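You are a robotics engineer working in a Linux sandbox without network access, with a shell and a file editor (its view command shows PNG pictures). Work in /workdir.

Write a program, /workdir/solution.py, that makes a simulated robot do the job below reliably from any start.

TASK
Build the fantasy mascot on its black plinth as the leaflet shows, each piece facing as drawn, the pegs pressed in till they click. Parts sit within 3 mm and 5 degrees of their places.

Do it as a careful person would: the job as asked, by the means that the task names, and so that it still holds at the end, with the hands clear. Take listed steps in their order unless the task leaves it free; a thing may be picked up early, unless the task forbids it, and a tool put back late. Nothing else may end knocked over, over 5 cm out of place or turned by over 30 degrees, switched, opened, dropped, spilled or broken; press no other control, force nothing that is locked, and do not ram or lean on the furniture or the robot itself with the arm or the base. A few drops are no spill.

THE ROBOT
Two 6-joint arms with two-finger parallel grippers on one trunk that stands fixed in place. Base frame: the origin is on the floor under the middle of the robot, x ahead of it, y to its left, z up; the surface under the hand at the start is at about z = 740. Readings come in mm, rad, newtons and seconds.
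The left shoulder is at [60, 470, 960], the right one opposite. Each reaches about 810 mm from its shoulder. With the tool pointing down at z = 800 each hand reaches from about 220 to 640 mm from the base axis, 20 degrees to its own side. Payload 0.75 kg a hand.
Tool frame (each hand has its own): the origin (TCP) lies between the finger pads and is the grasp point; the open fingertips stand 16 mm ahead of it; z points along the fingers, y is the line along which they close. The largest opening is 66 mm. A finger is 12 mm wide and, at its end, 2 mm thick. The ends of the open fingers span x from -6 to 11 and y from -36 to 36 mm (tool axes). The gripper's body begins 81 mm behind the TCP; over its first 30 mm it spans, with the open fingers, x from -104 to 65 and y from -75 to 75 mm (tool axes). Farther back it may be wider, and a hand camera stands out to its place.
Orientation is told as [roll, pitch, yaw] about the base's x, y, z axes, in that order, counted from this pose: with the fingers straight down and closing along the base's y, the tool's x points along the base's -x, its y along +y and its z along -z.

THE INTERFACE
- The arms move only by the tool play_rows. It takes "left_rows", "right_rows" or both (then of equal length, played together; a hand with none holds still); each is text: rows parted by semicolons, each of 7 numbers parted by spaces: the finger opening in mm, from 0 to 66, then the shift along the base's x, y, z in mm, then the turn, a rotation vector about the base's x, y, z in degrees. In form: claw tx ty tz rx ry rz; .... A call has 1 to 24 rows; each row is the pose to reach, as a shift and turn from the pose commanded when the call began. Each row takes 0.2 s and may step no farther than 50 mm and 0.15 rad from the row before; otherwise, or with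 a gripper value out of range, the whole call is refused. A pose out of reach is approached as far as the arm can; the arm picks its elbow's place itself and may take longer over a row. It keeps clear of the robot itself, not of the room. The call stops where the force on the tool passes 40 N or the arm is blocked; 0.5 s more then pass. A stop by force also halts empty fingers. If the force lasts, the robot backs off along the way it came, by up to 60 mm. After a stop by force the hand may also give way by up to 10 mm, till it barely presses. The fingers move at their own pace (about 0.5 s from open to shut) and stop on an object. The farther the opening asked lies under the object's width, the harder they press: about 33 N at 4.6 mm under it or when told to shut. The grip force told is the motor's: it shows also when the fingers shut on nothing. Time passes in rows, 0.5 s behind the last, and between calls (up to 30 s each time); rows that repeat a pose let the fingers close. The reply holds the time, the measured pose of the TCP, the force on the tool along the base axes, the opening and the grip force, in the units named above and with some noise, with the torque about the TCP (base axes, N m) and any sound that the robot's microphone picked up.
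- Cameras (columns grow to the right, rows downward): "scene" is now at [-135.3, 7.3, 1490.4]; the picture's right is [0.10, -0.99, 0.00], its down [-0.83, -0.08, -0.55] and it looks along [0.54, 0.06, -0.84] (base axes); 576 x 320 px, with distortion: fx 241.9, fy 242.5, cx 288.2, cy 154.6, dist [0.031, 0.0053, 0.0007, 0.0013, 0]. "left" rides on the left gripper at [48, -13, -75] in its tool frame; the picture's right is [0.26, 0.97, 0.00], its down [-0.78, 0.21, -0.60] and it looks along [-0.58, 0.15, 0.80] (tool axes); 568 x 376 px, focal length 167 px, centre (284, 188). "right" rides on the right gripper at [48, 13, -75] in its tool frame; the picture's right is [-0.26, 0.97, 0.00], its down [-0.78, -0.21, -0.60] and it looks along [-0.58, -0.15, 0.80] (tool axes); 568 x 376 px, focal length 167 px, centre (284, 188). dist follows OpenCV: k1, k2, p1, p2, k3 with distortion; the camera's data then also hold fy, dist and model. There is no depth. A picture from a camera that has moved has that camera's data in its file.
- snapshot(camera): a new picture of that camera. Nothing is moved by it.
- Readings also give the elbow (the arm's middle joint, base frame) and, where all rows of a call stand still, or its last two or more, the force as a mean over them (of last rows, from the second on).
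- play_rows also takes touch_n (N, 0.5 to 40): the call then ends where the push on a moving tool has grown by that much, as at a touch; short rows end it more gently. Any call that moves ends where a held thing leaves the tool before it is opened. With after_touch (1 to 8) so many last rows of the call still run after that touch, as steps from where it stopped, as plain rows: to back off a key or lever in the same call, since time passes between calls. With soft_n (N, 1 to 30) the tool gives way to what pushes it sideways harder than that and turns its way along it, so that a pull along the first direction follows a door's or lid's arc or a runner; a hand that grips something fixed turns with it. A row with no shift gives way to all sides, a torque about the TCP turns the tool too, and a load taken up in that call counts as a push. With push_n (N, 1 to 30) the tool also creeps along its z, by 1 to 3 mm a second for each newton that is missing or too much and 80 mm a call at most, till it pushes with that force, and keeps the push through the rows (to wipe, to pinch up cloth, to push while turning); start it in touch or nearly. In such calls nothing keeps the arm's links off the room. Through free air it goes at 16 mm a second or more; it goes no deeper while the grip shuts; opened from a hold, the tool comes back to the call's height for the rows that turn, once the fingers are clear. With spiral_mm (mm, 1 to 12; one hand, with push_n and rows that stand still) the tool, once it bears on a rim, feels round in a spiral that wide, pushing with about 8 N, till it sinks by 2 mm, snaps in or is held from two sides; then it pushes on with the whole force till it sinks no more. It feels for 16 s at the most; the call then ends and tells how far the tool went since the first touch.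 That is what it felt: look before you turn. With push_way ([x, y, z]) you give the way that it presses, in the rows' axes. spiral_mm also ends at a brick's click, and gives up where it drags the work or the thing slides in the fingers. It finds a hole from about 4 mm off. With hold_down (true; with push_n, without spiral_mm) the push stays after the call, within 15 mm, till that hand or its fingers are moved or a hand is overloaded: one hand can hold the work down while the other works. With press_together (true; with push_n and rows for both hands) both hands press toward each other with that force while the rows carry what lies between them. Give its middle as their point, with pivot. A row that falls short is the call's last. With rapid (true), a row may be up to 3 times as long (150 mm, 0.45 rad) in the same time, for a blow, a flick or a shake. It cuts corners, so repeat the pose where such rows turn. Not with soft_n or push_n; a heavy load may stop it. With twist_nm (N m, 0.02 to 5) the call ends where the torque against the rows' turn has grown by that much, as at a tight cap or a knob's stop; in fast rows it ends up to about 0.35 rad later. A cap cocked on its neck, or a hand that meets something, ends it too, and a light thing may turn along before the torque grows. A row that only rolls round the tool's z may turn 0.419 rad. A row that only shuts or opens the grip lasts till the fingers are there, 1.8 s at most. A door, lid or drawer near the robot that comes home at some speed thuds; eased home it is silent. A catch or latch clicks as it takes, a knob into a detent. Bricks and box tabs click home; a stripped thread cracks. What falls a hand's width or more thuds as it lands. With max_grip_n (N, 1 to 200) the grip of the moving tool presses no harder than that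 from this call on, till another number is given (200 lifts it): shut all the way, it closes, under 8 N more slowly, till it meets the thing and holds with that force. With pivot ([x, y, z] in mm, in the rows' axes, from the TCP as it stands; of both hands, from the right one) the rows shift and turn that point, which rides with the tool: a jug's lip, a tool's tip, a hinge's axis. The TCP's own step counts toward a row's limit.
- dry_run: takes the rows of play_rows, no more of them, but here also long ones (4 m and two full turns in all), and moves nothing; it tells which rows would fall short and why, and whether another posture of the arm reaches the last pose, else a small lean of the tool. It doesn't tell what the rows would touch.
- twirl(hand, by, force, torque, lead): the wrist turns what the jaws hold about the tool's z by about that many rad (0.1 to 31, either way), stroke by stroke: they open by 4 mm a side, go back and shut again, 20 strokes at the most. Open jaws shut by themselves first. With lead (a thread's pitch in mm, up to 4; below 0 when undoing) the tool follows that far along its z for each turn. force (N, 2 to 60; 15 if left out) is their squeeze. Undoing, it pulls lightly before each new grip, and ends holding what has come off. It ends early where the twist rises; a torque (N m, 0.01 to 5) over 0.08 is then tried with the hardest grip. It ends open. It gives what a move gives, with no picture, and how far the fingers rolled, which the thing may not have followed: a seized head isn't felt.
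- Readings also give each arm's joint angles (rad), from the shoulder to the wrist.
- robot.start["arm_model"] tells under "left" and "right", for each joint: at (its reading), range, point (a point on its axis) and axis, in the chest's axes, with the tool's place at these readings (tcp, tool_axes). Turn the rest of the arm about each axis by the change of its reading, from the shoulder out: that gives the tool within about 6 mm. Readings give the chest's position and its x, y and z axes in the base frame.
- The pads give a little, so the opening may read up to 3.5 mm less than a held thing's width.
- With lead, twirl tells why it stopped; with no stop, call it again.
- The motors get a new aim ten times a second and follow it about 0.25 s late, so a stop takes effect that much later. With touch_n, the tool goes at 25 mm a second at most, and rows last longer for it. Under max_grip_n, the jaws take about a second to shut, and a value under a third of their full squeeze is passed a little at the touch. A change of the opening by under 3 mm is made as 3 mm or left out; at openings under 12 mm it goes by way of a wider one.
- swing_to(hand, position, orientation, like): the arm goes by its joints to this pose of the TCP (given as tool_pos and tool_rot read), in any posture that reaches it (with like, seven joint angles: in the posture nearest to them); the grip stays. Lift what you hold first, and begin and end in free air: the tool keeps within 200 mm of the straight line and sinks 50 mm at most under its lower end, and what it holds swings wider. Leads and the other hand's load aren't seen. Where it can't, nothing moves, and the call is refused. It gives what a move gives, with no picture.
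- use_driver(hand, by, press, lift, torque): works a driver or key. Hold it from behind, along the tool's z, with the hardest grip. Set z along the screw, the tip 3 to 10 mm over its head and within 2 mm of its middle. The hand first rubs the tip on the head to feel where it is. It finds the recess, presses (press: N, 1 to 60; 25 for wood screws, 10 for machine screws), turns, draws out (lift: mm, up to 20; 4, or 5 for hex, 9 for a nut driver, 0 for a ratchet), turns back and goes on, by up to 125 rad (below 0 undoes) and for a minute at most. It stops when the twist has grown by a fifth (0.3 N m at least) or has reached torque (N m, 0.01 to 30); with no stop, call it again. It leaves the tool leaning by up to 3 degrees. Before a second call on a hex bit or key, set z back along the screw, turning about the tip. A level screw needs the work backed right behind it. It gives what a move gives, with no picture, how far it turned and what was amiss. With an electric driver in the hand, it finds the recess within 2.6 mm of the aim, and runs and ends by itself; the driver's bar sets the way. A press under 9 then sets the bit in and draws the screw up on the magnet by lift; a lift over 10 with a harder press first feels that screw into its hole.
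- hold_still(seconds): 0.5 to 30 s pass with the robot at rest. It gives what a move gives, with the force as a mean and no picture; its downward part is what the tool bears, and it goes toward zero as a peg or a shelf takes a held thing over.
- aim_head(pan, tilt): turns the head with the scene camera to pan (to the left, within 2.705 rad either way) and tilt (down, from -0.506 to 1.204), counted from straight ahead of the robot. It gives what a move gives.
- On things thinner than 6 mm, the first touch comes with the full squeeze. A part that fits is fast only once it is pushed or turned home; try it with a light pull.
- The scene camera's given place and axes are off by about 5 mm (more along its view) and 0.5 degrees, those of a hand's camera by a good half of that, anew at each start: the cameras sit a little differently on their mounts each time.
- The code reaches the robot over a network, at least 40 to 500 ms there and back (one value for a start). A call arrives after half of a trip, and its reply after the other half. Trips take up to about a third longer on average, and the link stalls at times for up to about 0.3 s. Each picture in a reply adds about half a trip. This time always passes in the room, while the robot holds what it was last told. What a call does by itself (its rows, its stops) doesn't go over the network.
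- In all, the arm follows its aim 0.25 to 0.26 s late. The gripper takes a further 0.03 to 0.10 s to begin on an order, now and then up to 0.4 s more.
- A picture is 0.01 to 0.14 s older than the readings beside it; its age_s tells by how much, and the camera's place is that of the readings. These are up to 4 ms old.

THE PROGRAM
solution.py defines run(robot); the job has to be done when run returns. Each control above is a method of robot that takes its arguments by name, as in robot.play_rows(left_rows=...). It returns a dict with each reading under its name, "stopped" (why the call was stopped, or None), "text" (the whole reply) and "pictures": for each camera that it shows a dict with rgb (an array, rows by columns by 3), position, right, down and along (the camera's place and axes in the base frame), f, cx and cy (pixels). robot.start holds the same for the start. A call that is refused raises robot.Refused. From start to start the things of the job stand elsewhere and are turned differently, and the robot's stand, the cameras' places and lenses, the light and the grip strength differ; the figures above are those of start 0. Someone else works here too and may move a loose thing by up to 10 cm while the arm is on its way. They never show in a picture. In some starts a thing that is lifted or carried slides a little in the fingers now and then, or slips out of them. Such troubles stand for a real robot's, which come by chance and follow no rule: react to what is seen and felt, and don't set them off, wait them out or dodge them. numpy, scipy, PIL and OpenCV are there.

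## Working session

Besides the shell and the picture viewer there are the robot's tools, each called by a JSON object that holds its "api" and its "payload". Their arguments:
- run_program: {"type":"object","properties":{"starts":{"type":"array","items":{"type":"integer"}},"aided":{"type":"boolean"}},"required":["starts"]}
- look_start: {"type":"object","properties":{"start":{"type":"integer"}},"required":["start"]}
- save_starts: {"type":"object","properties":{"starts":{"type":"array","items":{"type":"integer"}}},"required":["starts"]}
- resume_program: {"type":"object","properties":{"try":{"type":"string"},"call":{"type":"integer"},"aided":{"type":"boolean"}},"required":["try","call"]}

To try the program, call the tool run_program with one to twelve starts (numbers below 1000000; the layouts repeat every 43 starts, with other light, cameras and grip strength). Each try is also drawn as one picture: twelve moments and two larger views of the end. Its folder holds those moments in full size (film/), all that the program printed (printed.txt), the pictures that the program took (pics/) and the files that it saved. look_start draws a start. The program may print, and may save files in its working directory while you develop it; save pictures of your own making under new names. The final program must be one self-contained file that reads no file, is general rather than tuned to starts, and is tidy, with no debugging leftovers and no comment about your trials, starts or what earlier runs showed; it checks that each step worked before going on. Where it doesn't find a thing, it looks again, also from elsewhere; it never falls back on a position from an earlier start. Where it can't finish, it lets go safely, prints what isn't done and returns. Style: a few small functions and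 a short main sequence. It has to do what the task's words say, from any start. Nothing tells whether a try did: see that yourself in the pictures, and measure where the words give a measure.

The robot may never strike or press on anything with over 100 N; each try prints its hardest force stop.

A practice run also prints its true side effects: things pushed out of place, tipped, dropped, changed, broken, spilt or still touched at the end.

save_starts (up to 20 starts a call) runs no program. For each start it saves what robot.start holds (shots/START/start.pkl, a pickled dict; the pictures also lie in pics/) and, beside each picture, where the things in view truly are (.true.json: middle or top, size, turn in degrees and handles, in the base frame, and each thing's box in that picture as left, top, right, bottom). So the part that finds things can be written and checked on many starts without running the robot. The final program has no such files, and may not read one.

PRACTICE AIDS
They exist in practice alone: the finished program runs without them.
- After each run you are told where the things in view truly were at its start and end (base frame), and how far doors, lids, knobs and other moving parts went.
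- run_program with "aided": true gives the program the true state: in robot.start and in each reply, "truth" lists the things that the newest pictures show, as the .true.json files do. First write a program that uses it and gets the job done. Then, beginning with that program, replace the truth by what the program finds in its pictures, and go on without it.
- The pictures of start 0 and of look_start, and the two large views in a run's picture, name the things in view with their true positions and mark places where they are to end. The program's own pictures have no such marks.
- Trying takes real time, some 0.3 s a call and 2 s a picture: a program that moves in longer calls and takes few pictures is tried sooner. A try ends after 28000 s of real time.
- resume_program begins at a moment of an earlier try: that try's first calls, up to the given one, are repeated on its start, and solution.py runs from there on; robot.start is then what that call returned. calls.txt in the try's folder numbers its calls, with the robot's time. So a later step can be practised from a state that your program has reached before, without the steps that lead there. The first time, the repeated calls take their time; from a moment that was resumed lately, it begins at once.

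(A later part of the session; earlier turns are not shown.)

```bash
cd /workdir && ./L 035_start19 "    off|    press" | awk '/FOUND/{p=1} p' | cut -c1-220
```

```text
[317 38] FOUND 20
[317 42] PLAN front leg (-44, 17, 0) left 0 cost 2.6 at [-0.  3. 53.] z [-0.   -0.87 -0.5 ] y [ 1. -0. -0.] w 23 p 24 wedge -0.09 front leg [415.2 400.9 745.5] yaw 102 tilt 90 low 736.4
[326 42]   match front leg [0.145] [2495.] [ 0.4 -0.3 -0.6] mm [ 0.1  0.1 -0.2] deg
[332 42]   at grasp [ 0.3 -0.2 -2.6] mm [-0.  -0.2 -0.2] deg [-4.8 -0.1  2.9]
[334 42]   at grasp [ 0.3 -0.2 -2.7] mm [ 0.2 -0.1 -0.4] deg [-4.7  0.4  3.3]
[336 42]   shut front leg 22.2 [23.142]
[338 42]   match front leg [0.152] [4374.] [0.2 0.3 0. ] mm [ 0.2 -0.7 -0.9] deg
[338 42]   stay 2.3180276033067484
[344 43]   watch 223 1.8 [ 0.94  0.06 -0.35]
[349 45]   watch 241 2.1 [-0.46  0.44 -0.77]
[360 46]   measure [0.248 0.193] [11545. 56500.] piece [ 1.2 -2.9  1.2] mm [-5.1  0.6 -0.9] deg host [-0.7 -0.3 -0. ] mm [ 0.2 -0.3  0.1] deg
[366 46]   in? True [ 0.7 -0.6  6.7] [-4.1  2.9  4. ]
[368 46]   down [ 0.262 -0.197  1.247] [-0.001  0.     0.003]
[368 46]   measure [0.197 0.176] [ 6696. 38946.] piece [-0.7 -0.1 -0.9] mm [-0.4 -0.1  0.8] deg host [-0.3 -0.6 -0.8] mm [-0.1  0.2 -0. ] deg
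[368 46]   seen [-0.166  0.152  1.107] [-0.005 -0.006  0.016]
[376 46]    TEXT 249 play_rows ['heard: snap']
[381 47] SEATED front leg [0.182 0.185] [ 4863. 29767.] [-0.1 -0.2 -0.1] mm [-0.3 -0.6 -0.3] deg [-44.1  16.8  -0.1]
[381 52] PLAN hind leg (42, 17, 0) left 1 cost 5.4 at [-5.  0.  4.] z [-0. -1. -0.] y [ 0.99 -0.   -0.16] w 35 p 35 wedge 0.03 hind leg [549.9 381.6 747.1] yaw 18 tilt 90 low 736.8
[390 52]   match hind leg [0.146] [2577.] [-1.6 -0.5  0.2] mm [ 0.1 -0.2 -0.1] deg
[399 52]   at grasp [ 0.5 -0.6 -0.8] mm [ 0.1 -0.1 -0.1] deg [-8.2  0.9  1.4]
[400 52]   shut hind leg 32.4 [34.669]
[402 52]   match hind leg [0.169] [3963.] [-0.9 -1.8  0.1] mm [-1.1 -6.2 -0.2] deg
[402 52]   stay inf
[402 53]   options [3.931 3.932 3.98  4.299]
[415 54]   match hind leg [0.356] [6937.] [-0.3  0.4 -0.4] mm [-0.1 -0.4 -0.9] deg
[422 54]   at grasp [ 1.3 -0.2  0. ] mm [0.2 0.2 0.6] deg [-0.6 -0.9 -1.6]
[424 54]   at grasp [-0.7  0.5  0.1] mm [-0.1 -0.1  0.4] deg [-3.3 -3.7 -2.2]
[425 54]   shut hind leg 38.4 [40.205]
[428 55]   match hind leg [0.249] [7911.] [-0.6  4.  -2.2] mm [ 1.6 -0.8 -0.8] deg
[428 55]   stay 0.5424421994490186
[432 55]   watch 137 2.2 [ 0.12 -0.71 -0.69]
[436 56]   watch 161 3.1 [ 0.45 -0.69 -0.57]
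[440 58]   measure [0.196 0.151] [19610. 36108.] piece [-0.3 -0.2 -1. ] mm [-0.5 -0.4 -0. ] deg host [-0.3  1.6  0.3] mm [ 0.5 -0.4 -0.2] deg
[449 58]   in? True [ 0.3 -0.3  4.7] [-3.9 -3.1  2.1]
[450 58]   down [0.086 0.26  0.793] [ 0.     0.005 -0.006]
[450 58]   measure [0.16  0.159] [ 9820. 30866.] piece [-0.1  0.9  0. ] mm [0.3 0.9 0.1] deg host [-0.5  0.6 -0.4] mm [-1.1  0.5  0.4] deg
[450 58]   seen [0.408 0.047 2.083] [ 0.023  0.007 -0.01 ]
[462 58]    TEXT 299 play_rows ['stopped in row 2 (right hand): the force on the tool passed its limit at 70 N (the readings are from after the stop); the commanded pose is now the measured one']
[468 59] NO SNAP -1 hind leg [0.975 1.162] [ 7415. 10171.] [-0.1 -0.1  0.4] mm [0.6 0.  0.4] deg [41.9 16.9  0.4]
[468 59]   ANEW left cost 1.3 at [ 5. -3. 37.] z [ 0.18 -0.68 -0.71] y [-0.84  0.26 -0.47] w 40 p 43 wedge 1.23
[476 59]   match hind leg [0.956] [1672.] [ 1.2  1.  -3.5] mm [-0.9 -0.4  1.9] deg
[476 60]   wide match [0.765 0.861] [1222. 1048.] [ -6.4  -0.3 -16.8] mm [  2.4   4.4 -12.9] deg
[476 60] TROUBLE 308 the hind leg is not where it was ['fill', 'seat_piece', 'press_anew', 'come_to']
[525 62] orange 260.9 [290. 486. 486. 616.]
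[525 63]     [486.  60. 789.] [('hind leg', 0.16), ('hind leg', 0.16)]
[525 63]     [486.  60. 789.] [('hind leg', 0.16)]
[533 64] orange 104.0 [ 560.  823.  900. 1245.]
[533 64]     [637. 184. 760.] []
[533 64]     [637. 184. 760.] []
[539 65] orange 56.6 [ 485.  495.  930. 1267.]
[539 65]     [610. 178. 779.] []
[539 65]     [610. 178. 779.] []
[545 66] orange 34.2 [ 405. 1042. 1163. 2131.]
[545 66]     [618. 154. 750.] []
[545 66]     [618. 154. 750.] []
[552 67] orange 27.6 [ 621.  809. 1036. 2188.]
[552 67]     [662. 186. 749.] []
[552 67]     [662. 186. 749.] []
[558 68] orange 104.3 [451. 557. 757. 898.]
[558 68]     [636. 183. 760.] []
[558 68]     [636. 183. 760.] []
[564 69] orange 47.5 [307. 375. 486. 496.]
[564 69]     [611. 179. 779.] []
[564 69]     [611. 179. 779.] []
[570 70] orange 32.6 [ 352.  427. 1014. 1291.]
[570 70]     [619. 153. 749.] []
[570 70]     [619. 153. 749.] []
[577 71] orange 29.8 [ 365.  781.  877. 2132.]
[577 71]     [659. 186. 749.] []
[577 71]     [659. 186. 749.] []
[586 72] orange 14.0 []
[586 73] PLAN hind leg (42, 17, 0) left 0 cost 2.4 at [ 2.  0. 62.] z [ 0.71  0.   -0.71] y [0. 1. 0.] w 20 p 20 wedge 0.01 hind leg [484.9  68.1 790.2] yaw 6 tilt 0 low 749.2
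[590 73]   match hind leg [0.167] [2219.] [ 0.3  0.7 -0.4] mm [0.8 0.6 0. ] deg
[599 73]   at grasp [-0.1  1.  -0. ] mm [-0.1  0.2 -0. ] deg [ 0.   2.  -0.6]
[600 73]   shut hind leg 18.6 [19.954]
[602 73]   match hind leg [0.2] [4290.] [ 1.4 -0.3 -2.1] mm [ 0.2  0.4 -0.2] deg
[602 73]   stay 1.374495188909643
[605 73]   watch 46 2.0 [ 0.26  0.76 -0.6 ]
[609 74]   watch 43 3.8 [-0.38  0.7  -0.6 ]
[616 75]   measure [0.176 1.059] [12528.  3736.] piece [-1.2  0.1  1.4] mm [-0.6 -0.4 -0.3] deg host [-1.1  1.1 -0.9] mm [ 0.1 -0.8  1.2] deg
[616 75]   match plinth [1.075] [14365.] [-0.3  1.4  0.1] mm [ 0.5 -0.1  1.9] deg
[616 77]   wide match [0.853 0.619] [6126. 8841.] [-5.6 -2.6  1.2] mm [-0.1 -0.6  6.6] deg
[616 78]   measure [0.177 1.143] [12552.  7723.] piece [-1.4  0.4  1.5] mm [-0.6 -0.4 -0.3] deg host [-2.1  1.2 -1.6] mm [-0.2 -1.1  2.3] deg
[616 79]   watch 41 4.3 [-0.18  0.45 -0.87]
[627 80]   measure [0.162 1.183] [18635.  2157.] piece [-0.4 -0.4 -0.6] mm [-0.1 -0.1  0. ] deg host [-0.8  1.3  0.2] mm [0.  0.1 0.1] deg
[627 80]   match plinth [1.268] [7610.] [-0.3 -0.1  0.6] mm [-2.3  0.1  2.3] deg
[627 83]   wide match [0.855 0.915] [ 7412. 10517.] [-7.7 10.8  3.2] mm [ 6.4  1.4 -4.4] deg
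[627 83]   measure [0.162 1.22 ] [18612.  8341.] piece [-0.6 -0.2 -0.5] mm [-0.1 -0.   0. ] deg host [-1.   1.7 -0.7] mm [-0.4 -0.7  0.5] deg
[627 85]   watch 57 5.4 [ 0.6   0.78 -0.16]
[642 86]   measure [0.162 1.078] [20597.  7675.] piece [ 0.7 -0.1  0.1] mm [ 0.1 -0.1  0. ] deg host [-0.9  1.9  0.4] mm [-1.5  0.3  1. ] deg
[642 86]   match plinth [0.965] [2301.] [-0.1  6.1  0.6] mm [-0.7  0.3 -1.1] deg
[642 91]   wide match [0.928 0.987] [ 5804. 14350.] [-6.7 13.1 -5.7] mm [ 0.6 -9.4 -2.4] deg
[642 92]   measure [0.16  1.088] [20513. 10935.] piece [ 0.3 -0.3  0.1] mm [-0.  -0.1 -0.1] deg host [-0.6  5.2  2. ] mm [-3.   3.6  1.9] deg
[642 92] TROUBLE 434 the hind leg or its seat is not to be seen ['fill', 'seat_piece', 'insert', 'sight_joint']
[666 94]    TEXT 438 play_rows ['the left forearm leant on something, up to 26 N', 'stopped in row 22 (left hand): the arm was blocked; the commanded pose is now the measured one']
[666 94] CUT ['stopped in row 22 (left hand): the arm was blocked; the commanded pose is now the measured one']
[676 94]    TEXT 443 play_rows ['the left forearm leant on something, up to 26 N']
[677 95]    TEXT 444 play_rows ['the left forearm leant on something, up to 28 N', 'stopped in row 3 (left hand): the arm was blocked; the commanded pose is now the measured one']
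[677 95] CUT ['stopped in row 3 (left hand): the arm was blocked; the commanded pose is now the measured one']
[679 95]    TEXT 446 play_rows ['the left forearm leant on something, up to 10 N', 'stopped in row 4 (left hand): the arm was blocked; the commanded pose is now the measured one']
[679 95] CUT ['stopped in row 4 (left hand): the arm was blocked; the commanded pose is now the measured one']
```

```bash
cd /workdir && awk '/^\[(45[0-9]|46[0-9]) /' runs/035_start19/say.txt | cut -c1-170; echo; awk '/^\[(7[4-9][0-9]|8[0-3][0-9]) /' runs/035_start0/say.txt | grep -v "    off" | cut -c1-150;  awk '/^\[(119[0-9]|12[0-4][0-9]) /' runs/035_start0/say.txt | cut -c1-190; grep -n "^66[0-9] \|^67[0-3] " runs/035_start0/calls.txt
```

```text
[450 58]   down [0.086 0.26  0.793] [ 0.     0.005 -0.006]
[450 58]   measure [0.16  0.159] [ 9820. 30866.] piece [-0.1  0.9  0. ] mm [0.3 0.9 0.1] deg host [-0.5  0.6 -0.4] mm [-1.1  0.5  0.4] deg
[450 58]   seen [0.408 0.047 2.083] [ 0.023  0.007 -0.01 ]
[453 58]     press 6 [0. 0. 0.] [ 0.1  0.1 -0.7] [-3.3 -5.1  4.3] 37.8
[454 58]     press 10 [-0.2 -0.3  0.2] [-0.1 -0.1 -0.4] [-2.9 -0.8  7.5] 37.8
[455 58]     press 13 [-0.3 -0.5  0.3] [-0.1  0.1 -0.4] [ 6.3  6.8 11.2] 37.8
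[457 58]     press 16 [-0.7 -0.5  0. ] [ 0.   0.2 -0.3] [ 5.1  4.4 14.2] 37.8
[458 58]     press 19 [-0.8 -1.5 -0.8] [-0.2  0.4 -0.4] [-0.8 -0.6 16. ] 37.5
[459 58]     press 22 [-0.8 -2.6 -2.5] [-0.6  0.2 -0.1] [ 4.8  3.8 17.4] 36.6
[460 58]     press 25 [-0.  -3.1 -2.6] [-0.5 -0.3  0.3] [ 4.7  3.6 17.1] 36.3
[462 58]    TEXT 299 play_rows ['stopped in row 2 (right hand): the force on the tool passed its limit at 70 N (the readings are from after the stop); the commanded pose 
[462 58]     press 28 [ -2.7 -13.9 -29. ] [-2.3  2.4 -1.2] [-1.3 -1.9 -4.3] 0.0
[468 59] NO SNAP -1 hind leg [0.975 1.162] [ 7415. 10171.] [-0.1 -0.1  0.4] mm [0.6 0.  0.4] deg [41.9 16.9  0.4]
[468 59]   ANEW left cost 1.3 at [ 5. -3. 37.] z [ 0.18 -0.68 -0.71] y [-0.84  0.26 -0.47] w 40 p 43 wedge 1.23

[747 105]   in? True [-0.6  0.3  3.3] [ 2.2 -1.2  2. ]
[749 105]   down [-0.655  0.268  1.183] [ 0.     0.004 -0.001]
[749 108]   measure [0.229 0.184] [66694.  5601.] piece [ 0.4 -0.4  0.3] mm [-0.1 -0.1  0.1] deg host [ 0.1 -0.1  0.6] mm [0. 0. 0.] deg
[749 108]   seen [-0.305 -0.321  1.677] [-0.002  0.001 -0.003]
[752 108]     press 6 [0. 0. 0.] [ 0.1 -0.  -0. ] [ 6.3 -5.8  4.5] 57.7
[754 108]     press 10 [0. 0. 0.] [ 0.1 -0.  -0. ] [ 0.3 -0.5  6.2] 57.7
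[755 108]     press 13 [-0.1  0.1 -0.1] [ 0.1 -0.  -0. ] [ 6.  -6.6  8.4] 57.7
[756 108]     press 16 [-0.1  0.2 -0.1] [ 0.1 -0.  -0.1] [-1.5  1.   7.8] 57.7
[757 108]     press 19 [-0.   0.2 -0.2] [ 0.1 -0.  -0.1] [ 0.  -1.1 12.4] 57.7
[758 108]     press 22 [ 0.   0.1 -0.3] [ 0.1 -0.1  0. ] [ 2.2 -2.1 17.2] 57.7
[759 108]     press 25 [ 0.   0.1 -0.3] [ 0.3 -0.1  0. ] [ 5.1 -7.4 18. ] 57.7
[760 108]     press 28 [ 0.   0.1 -0.4] [ 0.3 -0.1  0. ] [ 2.  -2.6 20.1] 57.7
[761 108]     press 31 [ 0.3  0.3 -0.9] [ 0.3 -0.1  0. ] [ 8.6 -9.9 24.1] 57.7
[766 109] NO SNAP -4 body [0.226 0.203] [53065.  5347.] [-0.5  0.4 -1.6] mm [-0.  -0.2 -0.1] deg [-0.   0.4 85.5]
[766 109]   POKE left (-44, 0) cost 0.0 at [-44.  -1.  38.] z [ 0.07  0.11 -0.99] y [ 0.94 -0.35  0.03] w 0 p 0 wedge 0.00
[786 109]     press 6 [ 0. -0.  0.] [ 0.3  0.5 -0.1] [-12.4  12.6  -1.5] 0.0
[787 109]     press 10 [ 0.5 -0.3 -0.3] [0.4 0.5 0. ] [ 7.2 -7.8 12.1] 0.0
[788 109]     press 13 [ 0.2 -0.  -0.4] [0.4 0.5 0. ] [-8.1  8.9  5.1] 0.0
[789 109]     press 16 [ 0.5 -0.2 -0.5] [ 0.5  0.5 -0. ] [ 4.9 -5.2 14.3] 0.0
[790 109]     press 19 [ 0.4 -0.2 -0.5] [ 0.5  0.5 -0. ] [-4.2  4.7 13.9] 0.0
[791 109]     press 22 [ 0.3 -0.1 -0.8] [ 0.5  0.5 -0. ] [-6.7  8.2 14.1] 0.0
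[792 109]     press 25 [ 0.3 -0.  -0.8] [ 0.6  0.6 -0. ] [-6.7  7.3 16.1] 0.0
[794 109]     press 28 [ 0.3  0.1 -0.8] [ 0.5  0.5 -0. ] [-1.5  2.6 18.8] 0.0
[795 109]     press 31 [ 0.4  0.  -1. ] [ 0.7  0.5 -0. ] [-6.9  8.5 22.3] 0.0
[798 110] NO SNAP -4 body [0.1   0.162] [11725.  1713.] [-0.1  0.3 -0.5] mm [ 0.4  0.1 -0. ] deg [ 0.4  0.3 86.6]
[798 110]   POKE right (42, 0) cost 0.0 at [42. -0. 43.] z [-0.07  0.04 -1.  ] y [ 0.99  0.09 -0.07] w 0 p 0 wedge 0.00
[818 110]     press 6 [0. 0. 0.] [0.  0.1 0. ] [-5.5 -6.  -0.6] 0.0
[820 110]     press 10 [-0.4 -1.5 -2.9] [-0.5  0.3  0.1] [1.3 1.3 5. ] 0.0
[821 110]     press 13 [-0.4 -1.5 -3. ] [-0.4  0.3  0.1] [ 5.3  5.5 10.5] 0.0
[822 110]     press 16 [-0.4 -1.5 -3. ] [-0.4  0.3  0.1] [ 1.7  1.6 12.5] 0.0
[823 110]     press 19 [-0.4 -1.5 -3. ] [-0.4  0.3  0.1] [-2.8 -2.7 13.6] 0.0
[824 110]     press 22 [-0.4 -1.6 -3. ] [-0.4  0.3  0.1] [-2.7 -2.4 17.2] 0.0
[825 110]     press 25 [-0.4 -1.7 -2.9] [-0.2  0.2  0.1] [-4.9 -4.8 16.4] 0.0
[826 110]     press 28 [-0.5 -1.7 -3. ] [-0.4  0.3  0.1] [-5.6 -6.7 18.4] 0.0
[827 110]     press 31 [-0.2 -1.6 -3.1] [-0.4  0.2  0.1] [-4.7 -4.4 25.4] 0.0
[830 111] NO SNAP -4 body [0.101 0.159] [11485.  2021.] [-0.1 -0.1  0.1] mm [ 0.5 -0.4  0.1] deg [ 0.4 -0.1 87.2]
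[830 111]   POKE left (-44, 0) cost 0.1 at [-45.  -0.  38.] z [ 0.19  0.02 -0.98] y [0.38 0.92 0.09] w 0 p 0 wedge 0.00
[1191 162]    TEXT 649 play_rows ['heard: snap']
[1191 162]   down [ 0.178 -0.251  2.746] [-0.    -0.002  0.003]
[1191 163]   measure [0.267 0.119] [  743. 28160.] piece [0.8 0.8 0. ] mm [ 0.  -1.2  0.2] deg host [-0.1 -0.2  0.1] mm [-0.2 -0.2  0. ] deg
[1191 163]   seen [0.941 0.249 2.747] [ 0.004 -0.02   0.005]
[1198 164] SEATED spine [0.179 0.114] [ 1000. 25021.] [ 1.  -0.1  2.8] mm [-0.2  0.1  0.5] deg [27.5 -0.1 39.8]
[1198 167] PLAN spine (-30.5, 0, 31.7) right 0 cost 1.7 at [ 2.  0. 18.] z [-0.5   0.   -0.87] y [ 0. -1. -0.] w 9 p 9 wedge 0.08 spine [ 375.5 -224.4  772. ] yaw 85 tilt 0 low 750.0
[1216 168]   match spine [0.186] [227.] [ 0.5  0.6 -1.1] mm [-0.1  0.2 -0.3] deg
[1222 168]   at grasp [-0.3 -2.3  0.3] mm [-0.   0.1 -0.2] deg [-4.8 -4.8 -0.5]
[1223 168]   at grasp [ 1.2 -0.7  0.4] mm [-0.   0.2 -0.1] deg [ 4.9  4.7 -2.8]
[1226 168]   shut spine 7.8 [8.605]
[1228 168]   match spine [0.478] [501.] [-1.   1.2 -1.1] mm [ 3.1  2.3 -3. ] deg
[1228 168]   wide match [0.64  0.358] [266. 475.] [-2.9  1.5 -2.4] mm [ 3.6  1.8 -2.1] deg
[1228 168]   stay 0.7544425660499363
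[1233 168]    TEXT 670 play_rows ['heard: thud, thud, thud', 'stopped in row 18 (right hand): the held thing left the tool; the commanded pose is now the measured one']
[1233 168] CUT ['stopped in row 18 (right hand): the held thing left the tool; the commanded pose is now the measured one']
[1243 169] TROUBLE 674 the spine slipped out of the fingers ['fill', 'seat_piece', 'insert', 'sight_joint', 'check_hold']
660:660 1216.3 s play_rows
661:661 1216.5 s snapshot
662:662 1218.5 s play_rows
663:663 1220.0 s play_rows
664:664 1221.9 s play_rows
665:665 1223.4 s play_rows
666:666 1224.5 s play_rows
667:667 1225.8 s play_rows
668:668 1227.6 s play_rows
669:669 1227.8 s snapshot
670:670 1233.3 s play_rows
671:671 1234.2 s swing_to
672:672 1239.8 s play_rows
673:673 1242.9 s play_rows
```

View /workdir/runs/035_start0/film.png

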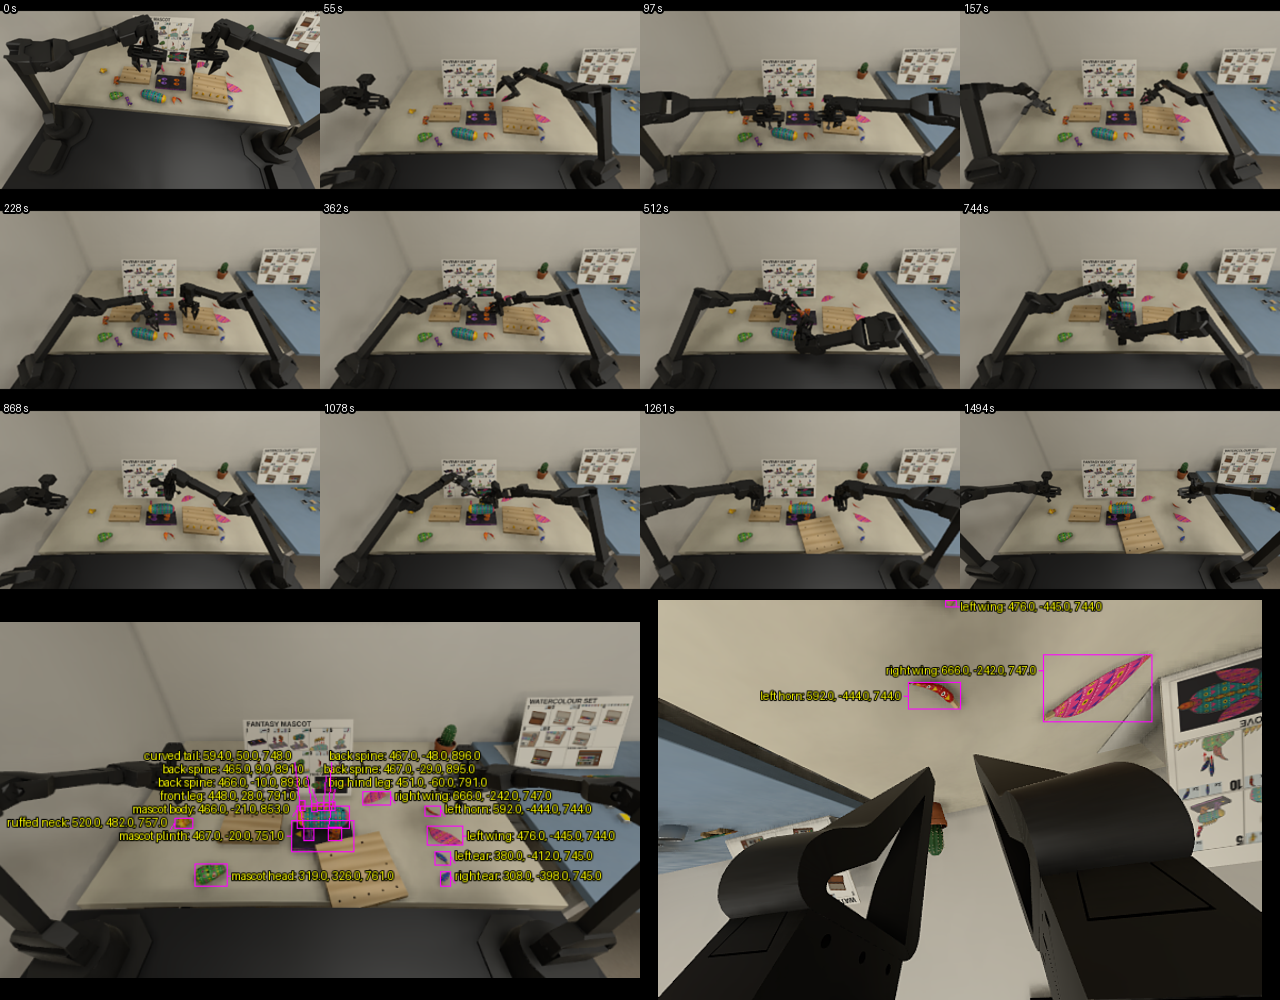

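```bash
cd /workdir && ls && wc -l src/*.py dev.py
```

```text
L
__pycache__
bak
bot.py
collect.py
conv.py
data.py
dev.py
exp.py
export.py
fake.py
kfit.py
kin.py
mb.py
mb2.py
models
ov.py
pics
ref1.py
runs
seed.py
sfm.py
sheet.py
shots
solution.py
src
start0
t.py
t1.py
t2.py
t3.py
tg.py
tp.py
tru.py
ts.py
unw.py
up.py
v
    87 src/a_geo.py
   117 src/b_parts.py
   138 src/c_model.py
   122 src/d_compare.py
    60 src/e_kin.py
    88 src/f_arm.py
    77 src/g_world.py
   157 src/h_view.py
   158 src/i_find.py
   244 src/k_move.py
    70 src/l_survey.py
   252 src/m_search.py
    88 src/n_grasp.py
   133 src/o_plan.py
   184 src/p_hands.py
   238 src/q_seat.py
    70 src/r_main.py
    93 dev.py
  2376 total
```

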